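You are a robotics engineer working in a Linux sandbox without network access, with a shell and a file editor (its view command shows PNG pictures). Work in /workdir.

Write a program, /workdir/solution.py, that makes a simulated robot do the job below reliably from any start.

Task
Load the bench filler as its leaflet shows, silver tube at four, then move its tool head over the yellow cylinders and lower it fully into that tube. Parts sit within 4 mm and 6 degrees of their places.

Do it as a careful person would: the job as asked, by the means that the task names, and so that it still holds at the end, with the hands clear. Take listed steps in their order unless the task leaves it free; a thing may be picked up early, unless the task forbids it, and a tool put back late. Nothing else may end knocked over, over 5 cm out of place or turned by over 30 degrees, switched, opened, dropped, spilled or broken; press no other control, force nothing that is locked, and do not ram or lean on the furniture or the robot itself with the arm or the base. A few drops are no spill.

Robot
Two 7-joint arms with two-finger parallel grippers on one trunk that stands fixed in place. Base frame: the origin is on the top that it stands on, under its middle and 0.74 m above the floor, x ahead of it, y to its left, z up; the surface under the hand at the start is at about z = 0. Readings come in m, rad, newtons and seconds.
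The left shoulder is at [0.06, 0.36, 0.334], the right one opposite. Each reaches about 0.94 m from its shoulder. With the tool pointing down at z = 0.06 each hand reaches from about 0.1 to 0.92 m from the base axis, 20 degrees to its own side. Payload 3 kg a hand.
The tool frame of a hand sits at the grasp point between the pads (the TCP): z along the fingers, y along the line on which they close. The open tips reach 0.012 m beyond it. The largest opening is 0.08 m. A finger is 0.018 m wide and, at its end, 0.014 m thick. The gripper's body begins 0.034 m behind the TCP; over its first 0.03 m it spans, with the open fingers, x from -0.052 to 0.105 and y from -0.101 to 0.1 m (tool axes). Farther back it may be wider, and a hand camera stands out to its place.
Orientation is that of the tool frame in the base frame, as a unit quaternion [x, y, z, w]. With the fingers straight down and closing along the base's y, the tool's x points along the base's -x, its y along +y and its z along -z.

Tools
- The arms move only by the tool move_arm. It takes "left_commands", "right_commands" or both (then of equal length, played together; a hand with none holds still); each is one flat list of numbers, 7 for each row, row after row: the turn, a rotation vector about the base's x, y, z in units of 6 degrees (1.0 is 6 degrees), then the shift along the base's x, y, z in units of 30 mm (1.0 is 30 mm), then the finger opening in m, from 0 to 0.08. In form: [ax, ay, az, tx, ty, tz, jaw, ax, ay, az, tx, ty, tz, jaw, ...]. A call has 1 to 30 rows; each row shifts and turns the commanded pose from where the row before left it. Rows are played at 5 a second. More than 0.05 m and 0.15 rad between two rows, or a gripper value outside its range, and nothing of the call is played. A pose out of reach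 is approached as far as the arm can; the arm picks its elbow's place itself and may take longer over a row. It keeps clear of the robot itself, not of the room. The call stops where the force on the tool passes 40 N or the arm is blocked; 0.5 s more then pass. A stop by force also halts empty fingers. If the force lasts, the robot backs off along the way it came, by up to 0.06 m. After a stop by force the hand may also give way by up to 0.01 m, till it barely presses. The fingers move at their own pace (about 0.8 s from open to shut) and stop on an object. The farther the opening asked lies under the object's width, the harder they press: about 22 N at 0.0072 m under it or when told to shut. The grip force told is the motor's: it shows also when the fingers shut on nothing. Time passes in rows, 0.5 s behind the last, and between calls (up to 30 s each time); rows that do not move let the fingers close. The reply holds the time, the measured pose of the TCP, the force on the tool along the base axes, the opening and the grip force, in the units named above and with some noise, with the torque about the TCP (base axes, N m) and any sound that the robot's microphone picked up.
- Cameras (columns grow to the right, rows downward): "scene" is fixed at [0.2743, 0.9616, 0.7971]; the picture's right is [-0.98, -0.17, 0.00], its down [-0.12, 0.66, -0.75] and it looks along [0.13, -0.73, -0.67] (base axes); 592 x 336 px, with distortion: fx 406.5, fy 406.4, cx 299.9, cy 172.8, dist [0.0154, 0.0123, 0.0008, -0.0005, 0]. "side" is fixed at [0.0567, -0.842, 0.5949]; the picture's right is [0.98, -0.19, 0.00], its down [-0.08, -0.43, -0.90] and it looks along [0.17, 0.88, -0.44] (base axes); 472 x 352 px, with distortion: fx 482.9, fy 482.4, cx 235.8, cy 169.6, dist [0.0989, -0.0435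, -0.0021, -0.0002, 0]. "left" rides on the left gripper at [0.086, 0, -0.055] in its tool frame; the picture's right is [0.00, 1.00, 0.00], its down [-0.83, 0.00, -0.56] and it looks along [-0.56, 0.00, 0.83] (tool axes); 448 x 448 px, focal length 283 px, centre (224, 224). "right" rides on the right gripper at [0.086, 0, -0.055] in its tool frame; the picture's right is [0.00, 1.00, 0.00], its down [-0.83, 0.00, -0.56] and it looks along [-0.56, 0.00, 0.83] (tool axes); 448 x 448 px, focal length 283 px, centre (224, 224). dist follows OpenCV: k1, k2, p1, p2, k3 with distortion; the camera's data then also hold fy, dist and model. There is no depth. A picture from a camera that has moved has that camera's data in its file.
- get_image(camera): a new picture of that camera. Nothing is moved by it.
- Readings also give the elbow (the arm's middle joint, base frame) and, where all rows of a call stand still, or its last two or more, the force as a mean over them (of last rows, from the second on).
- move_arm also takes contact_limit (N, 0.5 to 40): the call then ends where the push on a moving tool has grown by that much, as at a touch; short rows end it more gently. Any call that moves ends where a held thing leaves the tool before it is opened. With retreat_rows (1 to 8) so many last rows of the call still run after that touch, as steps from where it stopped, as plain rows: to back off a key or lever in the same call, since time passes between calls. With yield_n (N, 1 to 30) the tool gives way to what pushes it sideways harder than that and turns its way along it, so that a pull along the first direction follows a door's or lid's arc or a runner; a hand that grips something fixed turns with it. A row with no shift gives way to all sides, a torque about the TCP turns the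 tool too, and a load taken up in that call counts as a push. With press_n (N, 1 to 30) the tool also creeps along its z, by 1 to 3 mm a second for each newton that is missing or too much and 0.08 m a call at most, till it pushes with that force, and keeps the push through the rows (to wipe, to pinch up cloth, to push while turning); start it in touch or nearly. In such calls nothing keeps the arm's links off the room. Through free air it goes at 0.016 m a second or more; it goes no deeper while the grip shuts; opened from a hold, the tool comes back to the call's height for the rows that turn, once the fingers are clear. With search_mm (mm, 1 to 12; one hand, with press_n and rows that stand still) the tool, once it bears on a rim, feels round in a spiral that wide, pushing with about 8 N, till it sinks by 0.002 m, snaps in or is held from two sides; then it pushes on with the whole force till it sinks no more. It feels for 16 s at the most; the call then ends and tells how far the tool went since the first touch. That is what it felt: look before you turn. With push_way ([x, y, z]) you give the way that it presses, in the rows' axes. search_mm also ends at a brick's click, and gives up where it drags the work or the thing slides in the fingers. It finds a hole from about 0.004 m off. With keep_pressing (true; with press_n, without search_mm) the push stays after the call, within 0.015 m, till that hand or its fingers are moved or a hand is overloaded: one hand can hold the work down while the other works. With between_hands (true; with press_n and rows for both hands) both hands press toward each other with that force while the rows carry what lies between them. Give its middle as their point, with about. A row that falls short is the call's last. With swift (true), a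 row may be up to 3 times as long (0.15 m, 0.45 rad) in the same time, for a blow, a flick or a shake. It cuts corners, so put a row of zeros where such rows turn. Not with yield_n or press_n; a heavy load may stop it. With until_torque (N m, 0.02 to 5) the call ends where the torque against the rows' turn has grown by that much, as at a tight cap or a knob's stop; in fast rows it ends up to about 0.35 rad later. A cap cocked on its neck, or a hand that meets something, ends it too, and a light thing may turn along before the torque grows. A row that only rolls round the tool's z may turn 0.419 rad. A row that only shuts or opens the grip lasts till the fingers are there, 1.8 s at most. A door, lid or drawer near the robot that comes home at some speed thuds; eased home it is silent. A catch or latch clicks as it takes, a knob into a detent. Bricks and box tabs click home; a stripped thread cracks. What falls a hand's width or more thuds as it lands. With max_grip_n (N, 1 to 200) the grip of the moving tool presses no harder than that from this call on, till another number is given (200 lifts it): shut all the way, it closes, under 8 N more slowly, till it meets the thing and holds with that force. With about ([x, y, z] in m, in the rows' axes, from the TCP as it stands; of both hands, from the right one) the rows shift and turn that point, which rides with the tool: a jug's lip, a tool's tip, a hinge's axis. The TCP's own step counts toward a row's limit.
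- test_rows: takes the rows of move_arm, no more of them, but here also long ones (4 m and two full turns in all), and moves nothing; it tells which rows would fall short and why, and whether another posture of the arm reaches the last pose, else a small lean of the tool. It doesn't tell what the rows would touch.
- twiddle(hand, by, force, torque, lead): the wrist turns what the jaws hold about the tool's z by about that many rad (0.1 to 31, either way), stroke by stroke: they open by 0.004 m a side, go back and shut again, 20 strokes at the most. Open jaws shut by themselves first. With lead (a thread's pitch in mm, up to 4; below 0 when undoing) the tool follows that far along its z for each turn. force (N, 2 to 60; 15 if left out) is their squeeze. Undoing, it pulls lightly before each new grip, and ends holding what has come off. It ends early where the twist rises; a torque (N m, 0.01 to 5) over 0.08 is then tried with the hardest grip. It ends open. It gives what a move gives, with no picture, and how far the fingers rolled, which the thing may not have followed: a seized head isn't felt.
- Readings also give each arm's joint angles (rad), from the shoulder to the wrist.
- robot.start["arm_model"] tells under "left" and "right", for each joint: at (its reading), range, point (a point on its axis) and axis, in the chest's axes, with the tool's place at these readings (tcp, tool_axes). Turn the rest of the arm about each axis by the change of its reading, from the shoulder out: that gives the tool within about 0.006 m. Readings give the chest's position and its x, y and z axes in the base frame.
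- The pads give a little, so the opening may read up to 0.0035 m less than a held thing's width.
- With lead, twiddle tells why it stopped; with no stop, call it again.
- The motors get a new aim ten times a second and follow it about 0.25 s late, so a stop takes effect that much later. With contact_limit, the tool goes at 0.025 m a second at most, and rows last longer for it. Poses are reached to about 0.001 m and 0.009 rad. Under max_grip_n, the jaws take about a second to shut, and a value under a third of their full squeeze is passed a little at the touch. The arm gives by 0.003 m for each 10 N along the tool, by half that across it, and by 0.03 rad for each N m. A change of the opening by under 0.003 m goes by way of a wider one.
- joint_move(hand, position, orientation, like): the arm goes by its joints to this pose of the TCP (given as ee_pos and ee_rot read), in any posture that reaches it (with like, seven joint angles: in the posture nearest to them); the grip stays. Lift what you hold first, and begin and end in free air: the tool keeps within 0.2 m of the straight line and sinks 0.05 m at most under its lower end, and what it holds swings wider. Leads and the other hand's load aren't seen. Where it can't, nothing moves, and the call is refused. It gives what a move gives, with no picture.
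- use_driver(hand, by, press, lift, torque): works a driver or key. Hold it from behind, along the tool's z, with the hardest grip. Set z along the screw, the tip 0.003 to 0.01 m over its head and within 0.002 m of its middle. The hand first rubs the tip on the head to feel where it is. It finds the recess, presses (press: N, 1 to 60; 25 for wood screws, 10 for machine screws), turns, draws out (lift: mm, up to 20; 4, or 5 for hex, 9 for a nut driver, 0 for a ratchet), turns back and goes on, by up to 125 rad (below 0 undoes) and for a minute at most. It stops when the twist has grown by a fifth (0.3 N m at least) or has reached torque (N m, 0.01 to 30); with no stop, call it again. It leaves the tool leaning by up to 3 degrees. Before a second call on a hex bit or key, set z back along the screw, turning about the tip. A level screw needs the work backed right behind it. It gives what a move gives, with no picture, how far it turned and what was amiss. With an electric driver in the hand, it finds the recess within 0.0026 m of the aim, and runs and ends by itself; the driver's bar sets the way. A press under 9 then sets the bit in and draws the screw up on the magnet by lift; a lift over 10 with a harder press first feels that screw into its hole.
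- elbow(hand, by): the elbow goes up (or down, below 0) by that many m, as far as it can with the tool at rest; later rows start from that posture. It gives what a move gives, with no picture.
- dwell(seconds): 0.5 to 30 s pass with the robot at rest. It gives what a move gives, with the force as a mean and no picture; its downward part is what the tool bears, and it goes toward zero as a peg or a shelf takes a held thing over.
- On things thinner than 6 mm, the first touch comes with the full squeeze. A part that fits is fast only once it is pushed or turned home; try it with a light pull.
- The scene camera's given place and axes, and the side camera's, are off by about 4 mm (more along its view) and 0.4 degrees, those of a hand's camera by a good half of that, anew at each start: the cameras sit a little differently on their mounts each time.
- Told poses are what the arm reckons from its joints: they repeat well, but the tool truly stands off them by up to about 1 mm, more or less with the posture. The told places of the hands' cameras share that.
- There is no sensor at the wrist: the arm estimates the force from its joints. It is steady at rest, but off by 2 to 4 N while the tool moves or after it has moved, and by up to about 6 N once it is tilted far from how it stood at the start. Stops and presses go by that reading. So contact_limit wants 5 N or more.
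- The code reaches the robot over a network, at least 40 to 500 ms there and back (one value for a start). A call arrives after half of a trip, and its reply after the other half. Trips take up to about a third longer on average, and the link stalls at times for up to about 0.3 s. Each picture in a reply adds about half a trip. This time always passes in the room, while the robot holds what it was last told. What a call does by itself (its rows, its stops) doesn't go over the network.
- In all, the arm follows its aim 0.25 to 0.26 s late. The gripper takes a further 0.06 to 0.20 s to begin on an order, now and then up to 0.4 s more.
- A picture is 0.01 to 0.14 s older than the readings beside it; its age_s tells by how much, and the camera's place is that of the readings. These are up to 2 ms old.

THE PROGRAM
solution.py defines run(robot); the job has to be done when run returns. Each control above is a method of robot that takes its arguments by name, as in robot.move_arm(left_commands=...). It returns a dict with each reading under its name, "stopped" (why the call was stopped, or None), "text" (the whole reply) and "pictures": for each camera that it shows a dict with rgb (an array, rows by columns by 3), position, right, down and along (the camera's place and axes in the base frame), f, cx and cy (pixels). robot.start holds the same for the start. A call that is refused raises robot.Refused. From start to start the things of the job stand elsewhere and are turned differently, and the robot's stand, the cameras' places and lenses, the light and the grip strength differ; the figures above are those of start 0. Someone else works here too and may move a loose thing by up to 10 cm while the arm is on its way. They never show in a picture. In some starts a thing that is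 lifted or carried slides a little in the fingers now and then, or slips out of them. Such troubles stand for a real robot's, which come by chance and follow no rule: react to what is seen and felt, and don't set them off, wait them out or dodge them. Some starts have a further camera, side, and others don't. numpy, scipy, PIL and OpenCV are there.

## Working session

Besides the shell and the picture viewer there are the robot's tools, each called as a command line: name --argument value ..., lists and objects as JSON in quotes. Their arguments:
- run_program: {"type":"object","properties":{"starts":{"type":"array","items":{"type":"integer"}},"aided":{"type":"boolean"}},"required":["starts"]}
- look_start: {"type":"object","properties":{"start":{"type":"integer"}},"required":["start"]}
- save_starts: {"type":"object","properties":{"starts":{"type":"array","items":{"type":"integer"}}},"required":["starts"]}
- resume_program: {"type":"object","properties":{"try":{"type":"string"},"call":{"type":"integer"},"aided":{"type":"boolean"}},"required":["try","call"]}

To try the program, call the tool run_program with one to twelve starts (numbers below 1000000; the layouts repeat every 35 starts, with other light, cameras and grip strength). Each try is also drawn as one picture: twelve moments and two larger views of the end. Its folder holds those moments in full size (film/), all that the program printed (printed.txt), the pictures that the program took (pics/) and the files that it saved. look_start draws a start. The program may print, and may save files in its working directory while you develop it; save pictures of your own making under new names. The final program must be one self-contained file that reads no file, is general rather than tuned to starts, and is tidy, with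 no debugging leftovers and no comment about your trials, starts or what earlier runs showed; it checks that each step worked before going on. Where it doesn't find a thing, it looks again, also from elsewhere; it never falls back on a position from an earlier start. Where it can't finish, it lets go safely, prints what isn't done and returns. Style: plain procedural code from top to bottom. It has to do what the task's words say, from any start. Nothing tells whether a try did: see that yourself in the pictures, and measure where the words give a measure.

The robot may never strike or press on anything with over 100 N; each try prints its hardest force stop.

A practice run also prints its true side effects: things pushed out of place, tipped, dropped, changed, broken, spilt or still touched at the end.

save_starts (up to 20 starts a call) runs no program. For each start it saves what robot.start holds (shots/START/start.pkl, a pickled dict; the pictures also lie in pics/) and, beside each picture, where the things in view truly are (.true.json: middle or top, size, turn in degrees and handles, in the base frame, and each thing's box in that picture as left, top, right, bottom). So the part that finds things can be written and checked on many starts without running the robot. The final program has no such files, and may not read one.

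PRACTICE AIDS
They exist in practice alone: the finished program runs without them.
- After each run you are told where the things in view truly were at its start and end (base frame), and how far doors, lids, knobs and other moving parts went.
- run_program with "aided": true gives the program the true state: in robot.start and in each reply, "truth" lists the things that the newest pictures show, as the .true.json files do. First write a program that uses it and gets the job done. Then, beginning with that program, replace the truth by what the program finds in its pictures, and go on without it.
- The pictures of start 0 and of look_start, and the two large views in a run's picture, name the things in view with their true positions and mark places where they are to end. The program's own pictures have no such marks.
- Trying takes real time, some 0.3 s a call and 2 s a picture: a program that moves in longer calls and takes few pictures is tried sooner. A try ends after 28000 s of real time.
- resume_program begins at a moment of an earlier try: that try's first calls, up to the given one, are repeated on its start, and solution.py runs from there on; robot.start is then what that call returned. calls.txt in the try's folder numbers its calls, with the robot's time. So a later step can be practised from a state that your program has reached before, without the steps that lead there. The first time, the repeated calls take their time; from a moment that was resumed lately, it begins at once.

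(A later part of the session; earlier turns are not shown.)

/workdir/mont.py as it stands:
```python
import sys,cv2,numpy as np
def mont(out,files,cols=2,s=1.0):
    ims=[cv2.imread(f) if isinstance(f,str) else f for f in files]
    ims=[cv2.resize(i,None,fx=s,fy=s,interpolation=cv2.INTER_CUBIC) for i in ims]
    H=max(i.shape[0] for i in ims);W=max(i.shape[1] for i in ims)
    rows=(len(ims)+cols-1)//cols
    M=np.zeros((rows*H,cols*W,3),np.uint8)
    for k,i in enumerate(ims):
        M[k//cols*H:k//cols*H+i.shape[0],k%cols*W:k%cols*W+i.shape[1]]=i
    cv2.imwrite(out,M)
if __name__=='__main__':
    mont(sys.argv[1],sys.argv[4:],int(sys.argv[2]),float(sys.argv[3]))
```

View /workdir/v/a.png

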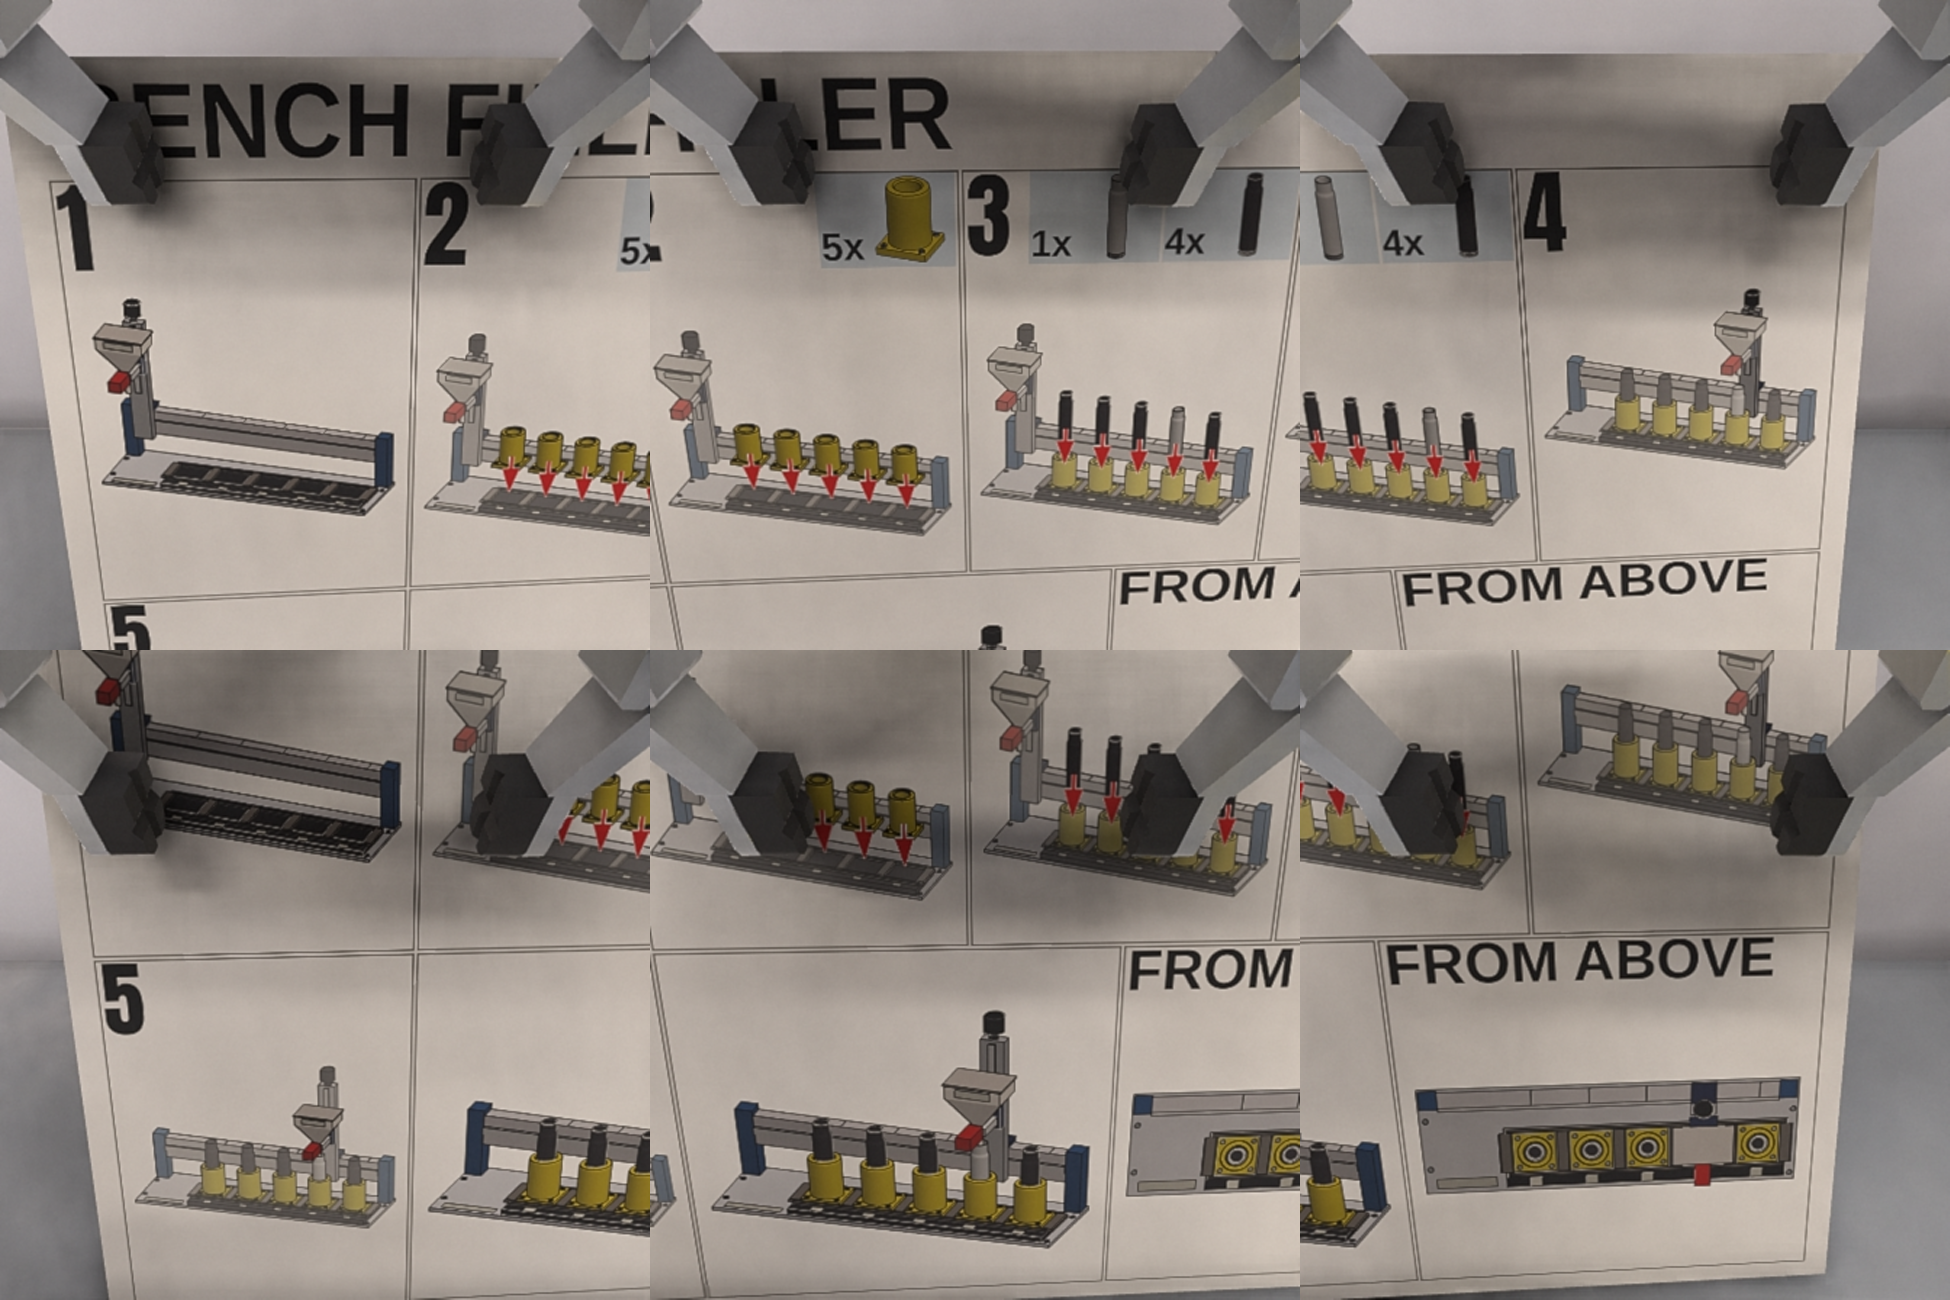

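View /workdir/v/b.png

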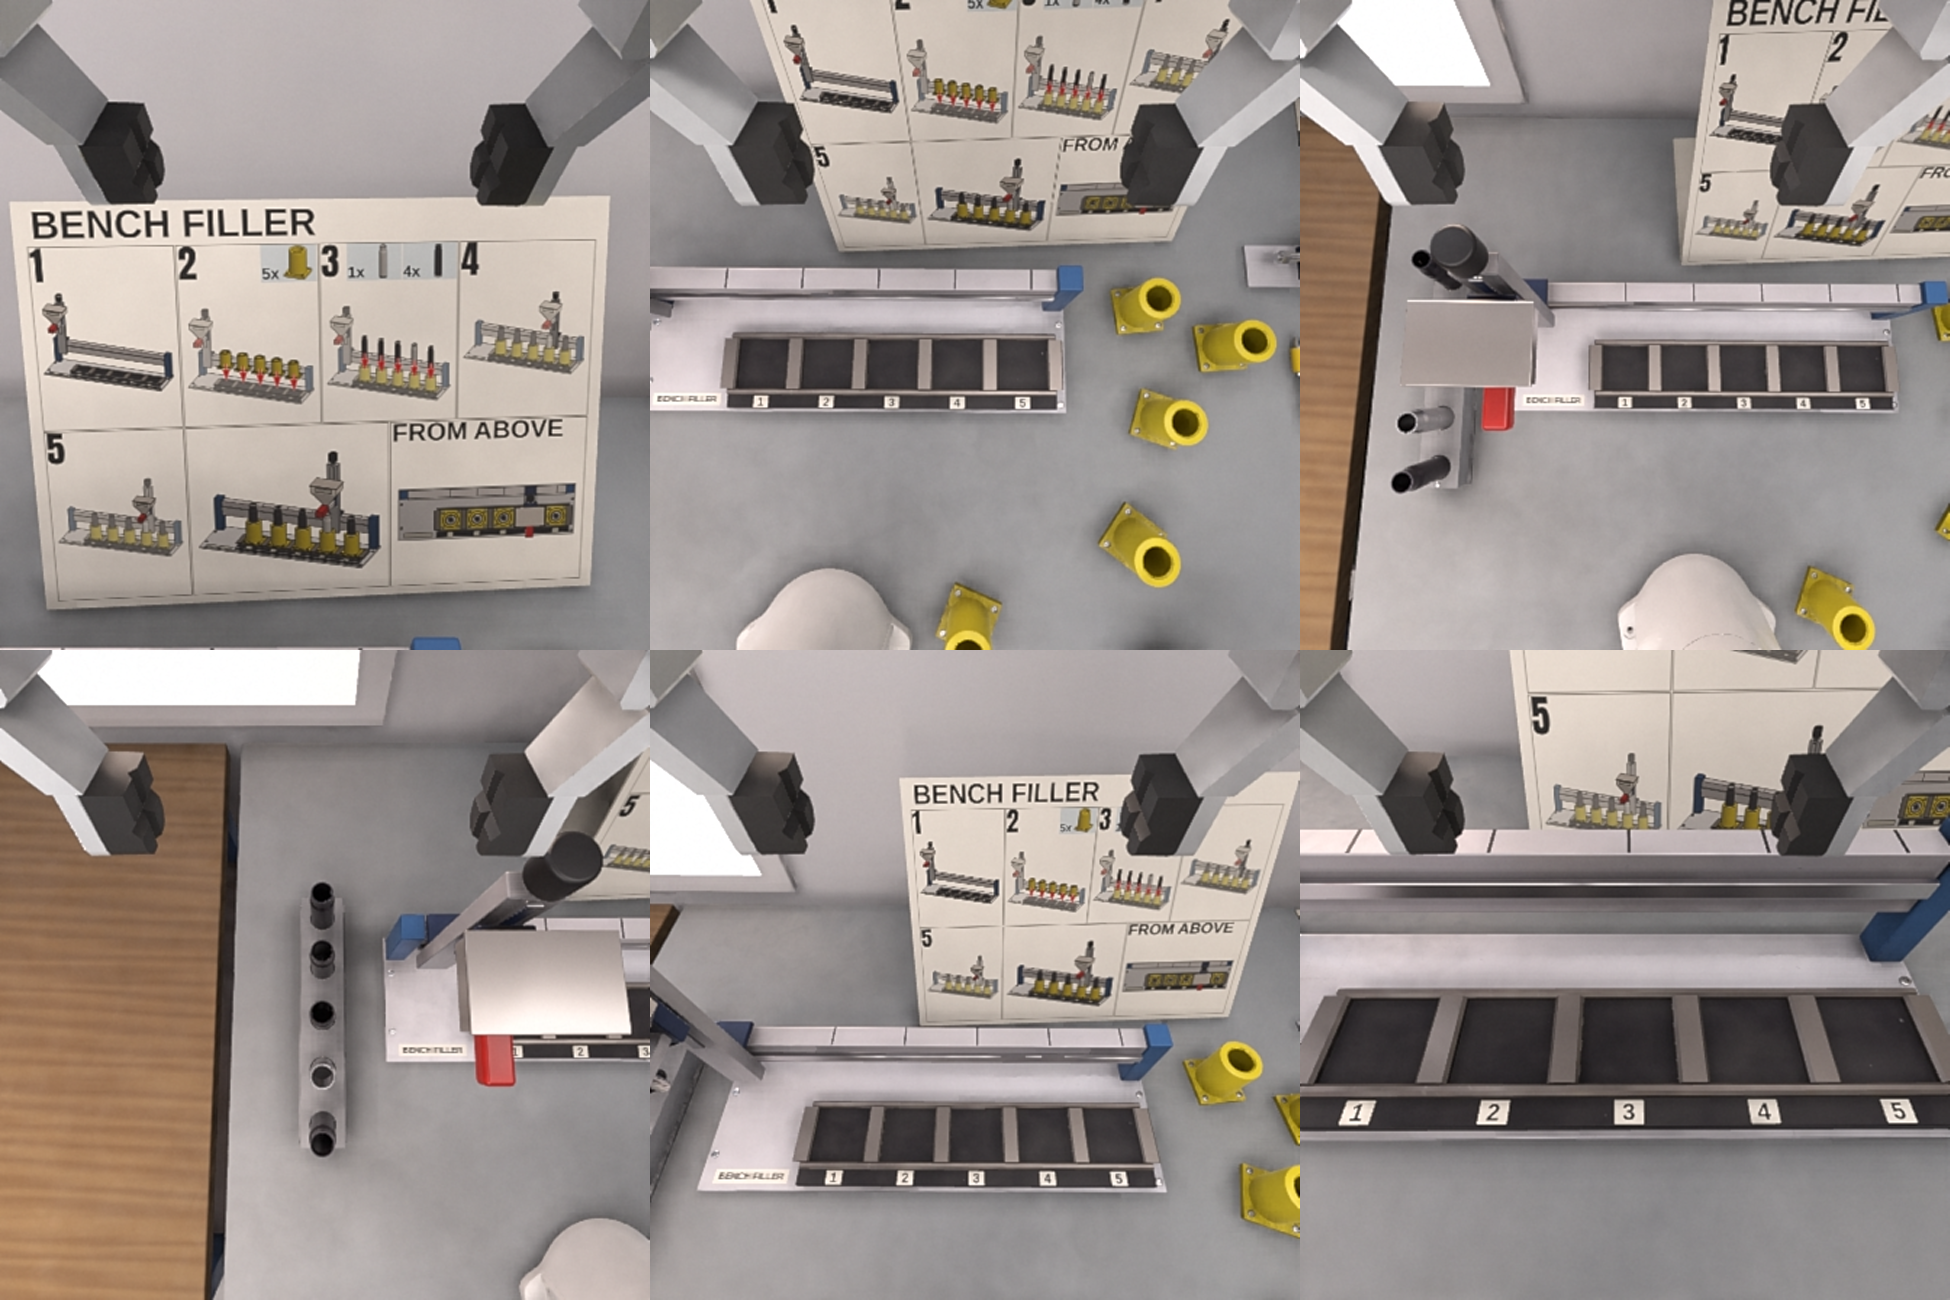

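View /workdir/v/c.png

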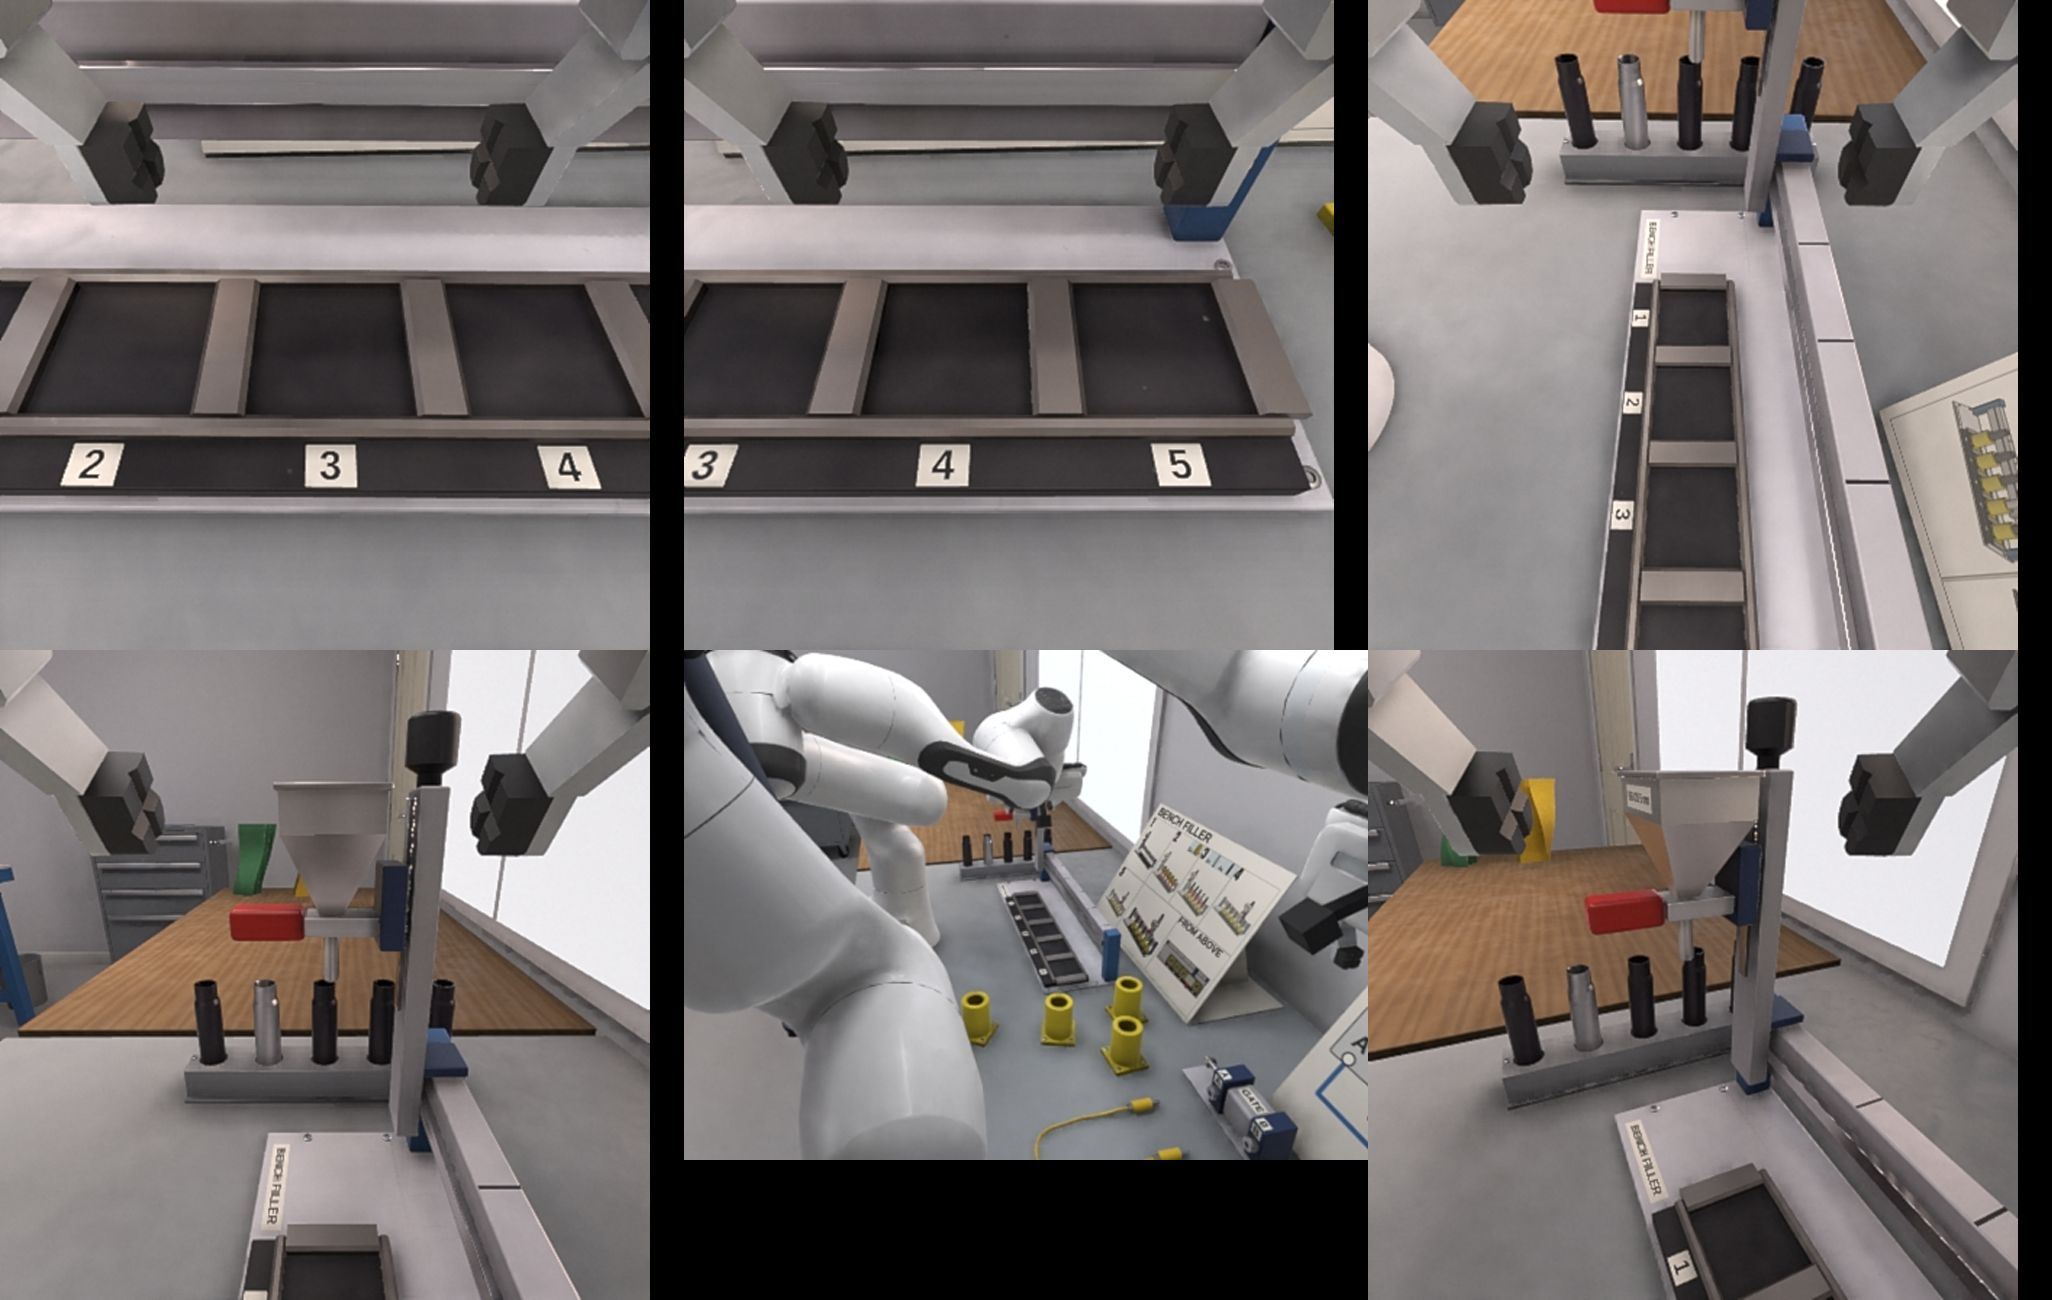

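```bash
cd /workdir; cat > geo.py <<'E'
import numpy as np,cv2,pickle
def ray(p,u,v):
    d=p['along']+p['right']*(u-p['cx'])/p['f']+p['down']*(v-p['cy'])/p.get('fy',p['f']); return d/np.linalg.norm(d)
def tri(obs):
    A=np.zeros((3,3));b=np.zeros(3)
    for p,u,v in obs:
        d=ray(p,u,v);M=np.eye(3)-np.outer(d,d);A+=M;b+=M@p['position']
    x=np.linalg.solve(A,b)
    return x,[round(1000*np.linalg.norm(np.cross(ray(p,u,v),x-p['position'])),1) for p,u,v in obs]
def plane(p,u,v,ax,val):
    d=ray(p,u,v);return p['position']+d*(val-p['position'][ax])/d[ax]
def proj(p,X):
    D=np.asarray(X)-p['position'];z=D@p['along']
    return np.stack([p['cx']+p['f']*(D@p['right'])/z,p['cy']+p.get('fy',p['f'])*(D@p['down'])/z],-1)
def ortho(p,ax,val,a,b,res=0.0003,grid=0.01):
    # a: horizontal (axis,from,to)  b: vertical
    n=int(abs(a[2]-a[1])/res);m=int(abs(b[2]-b[1])/res)
    X=np.zeros((m,n,3));X[...,ax]=val
    X[...,a[0]]=np.linspace(a[1],a[2],n)[None];X[...,b[0]]=np.linspace(b[1],b[2],m)[:,None]
    uv=proj(p,X).astype(np.float32)-0.5
    I=cv2.remap(p['rgb'][...,::-1].copy(),uv[...,0],uv[...,1],cv2.INTER_CUBIC)
    J=I.copy()
    for t in np.arange(np.ceil(min(a[1:])/grid),max(a[1:])/grid)*grid:
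        u=int((t-a[1])/(a[2]-a[1])*(n-1));cv2.line(J,(u,0),(u,m),(0,255,0),1)
        if round(t/grid)%2==0:
            for K in (I,J):cv2.putText(K,'%d'%round(t*1000),(u+2,12),0,0.4,(0,0,255),1)
    for t in np.arange(np.ceil(min(b[1:])/grid),max(b[1:])/grid)*grid:
        u=int((t-b[1])/(b[2]-b[1])*(m-1));cv2.line(J,(0,u),(n,u),(0,255,0),1)
        for K in (I,J):cv2.putText(K,'%d'%round(t*1000),(0,u-2),0,0.4,(0,0,255),1)
    return cv2.addWeighted(I,0.75,J,0.25,0)
E
cat > m1.py <<'E'
from geo import *
from mont import mont
P=[p[2] for p in pickle.load(open('runs/004_start3/P.pkl','rb'))]
def o(k,u,v,u0=0,v0=0): return (P[k],448-(u-u0+.5)/1.45,448-(v-v0+.5)/1.45)
np.set_printoptions(precision=4,suppress=True)
print('lab3',tri([o(12,331,465),o(11,1628,1112,1300,650),o(7,891,402,650),o(14,1621,514,1368),o(10,976,1178,650,650)]))
print('lab4',tri([o(12,569,467),o(13,942,465,684),o(11,1764,1112,1300,650),o(7,957,403,650)]))
print('lab5',tri([o(13,1181,465,684),o(11,1898,1112,1300,650),o(7,1022,403,650)]))
print('lab2',tri([o(12,93,464),o(11,1493,1112,1300,650),o(7,826,402,650),o(14,1632,402,1368)]))
print('lab1',tri([o(11,1357,1112,1300,650),o(7,761,401,650),o(14,1640,318,1368),o(18,1681,1267,1368,650)]))
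print('tick1 front',tri([o(14,1798,243,1368),o(11,1346,853,1300,650),o(15,478,1186,0,650),o(7,724,289,650)]))
print('knobtop',tri([o(15,434,714,0,650),o(18,1772,700,1368,650),o(9,573,859,0,650),o(8,1452,247,1300)]))
print('nozzle tip',tri([o(15,331,980,0,650),o(18,1686,959,1368,650),o(14,1696,61,1368)]))
print('divider34 front',tri([o(12,441,415),o(13,832,413,684),o(11,1692,1083,1300,650),o(14,1640,586,1368)]))
mont('v/a.png',[ortho(P[15],1,0.55,(0,0.26,0.5),(2,0.34,0.08)),ortho(P[14],1,0.67,(0,0.2,0.44),(2,0.2,-0.02))],2,1)
mont('v/b.png',[ortho(P[13],2,0.02,(1,0.3,0.08),(0,0.42,0.28)),ortho(P[11],2,0.02,(1,0.3,0.08),(0,0.42,0.28)),ortho(P[14],2,0.02,(1,0.5,0.28),(0,0.42,0.28)),ortho(P[7],2,0.07,(1,0.08,-0.14),(0,0.42,0.25))],2,1)
E
python3 m1.py
```

```text
lab3 (array([0.3148, 0.2974, 0.0211]), [np.float64(0.4), np.float64(0.6), np.float64(1.5), np.float64(2.8), np.float64(1.8)])
lab4 (array([0.3158, 0.2217, 0.0166]), [np.float64(0.2), np.float64(0.6), np.float64(0.3), np.float64(0.5)])
lab5 (array([0.3156, 0.1464, 0.0166]), [np.float64(1.1), np.float64(0.7), np.float64(0.5)])
lab2 (array([0.3147, 0.3709, 0.0214]), [np.float64(0.8), np.float64(0.9), np.float64(1.6), np.float64(1.9)])
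lab1 (array([0.3145, 0.4473, 0.0189]), [np.float64(1.5), np.float64(2.3), np.float64(2.3), np.float64(2.1)])
tick1 front (array([0.4265, 0.448 , 0.1052]), [np.float64(1.7), np.float64(1.0), np.float64(0.8), np.float64(1.8)])
knobtop (array([0.4123, 0.5527, 0.3193]), [np.float64(1.4), np.float64(0.1), np.float64(1.7), np.float64(1.4)])
nozzle tip (array([0.3571, 0.55  , 0.1703]), [np.float64(0.2), np.float64(0.5), np.float64(0.7)])
divider34 front (array([0.3303, 0.2595, 0.0214]), [np.float64(1.6), np.float64(2.0), np.float64(1.8), np.float64(3.2)])
```

View /workdir/v/a.png

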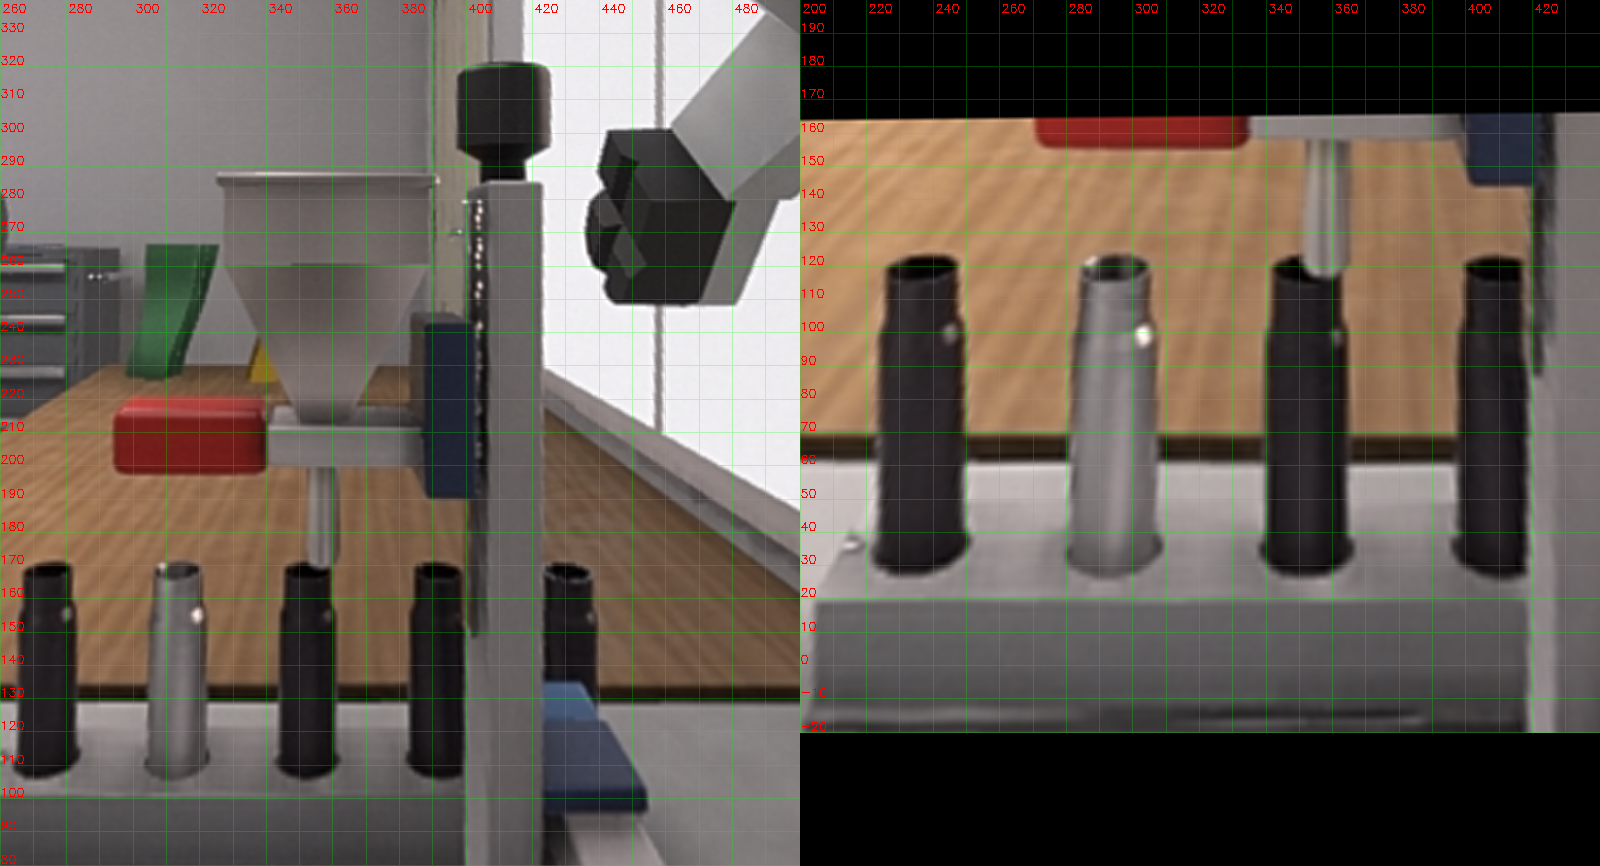

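View /workdir/v/b.png

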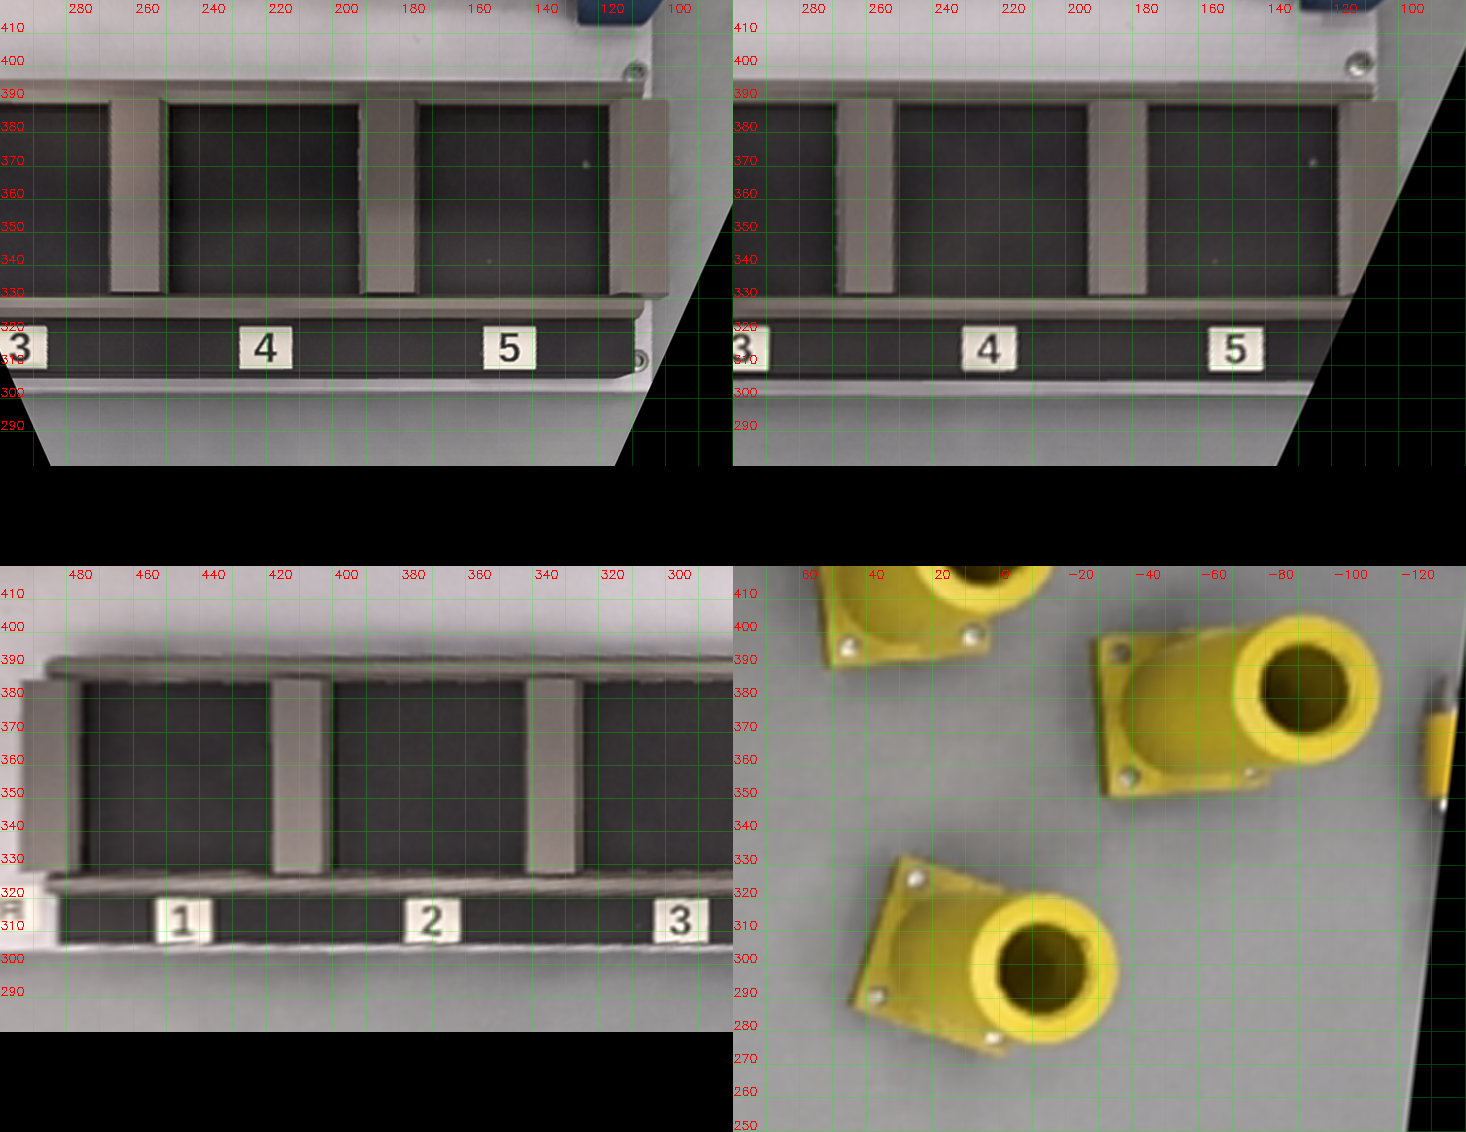

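```bash
cd /workdir; mkdir -p src; cat > m2.py <<'E'
from geo import *
from mont import mont
from scipy.spatial.transform import Rotation as Rot
out=[]
for s,cam,h in [(6,'side','right'),(0,'side','right'),(10,'side','right'),(6,'scene','right')]:
    d=pickle.load(open(f'shots/{s}/start.pkl','rb'))
    p=dict(d['pictures'][cam])
    K=np.array([[p['f'],0,p['cx']],[0,p['fy'],p['cy']],[0,0,1]])
    p['rgb']=cv2.undistort(p['rgb'],K,p['dist'])
    p['position']=p['position']-np.array(d[h+'_ee_pos']); print(p['position'])
    out.append(ortho(p,1,0,(0,-0.15,0.09),(2,0.2,-0.03),res=0.00045))
mont('v/a.png',out,2,1)
E
python3 m2.py
```

```text
[ 0.171  -0.4227  0.0706]
[-0.3042 -0.4647  0.2712]
[-0.2794 -0.5102  0.0638]
[-0.3973 -0.3693  0.3476]
```

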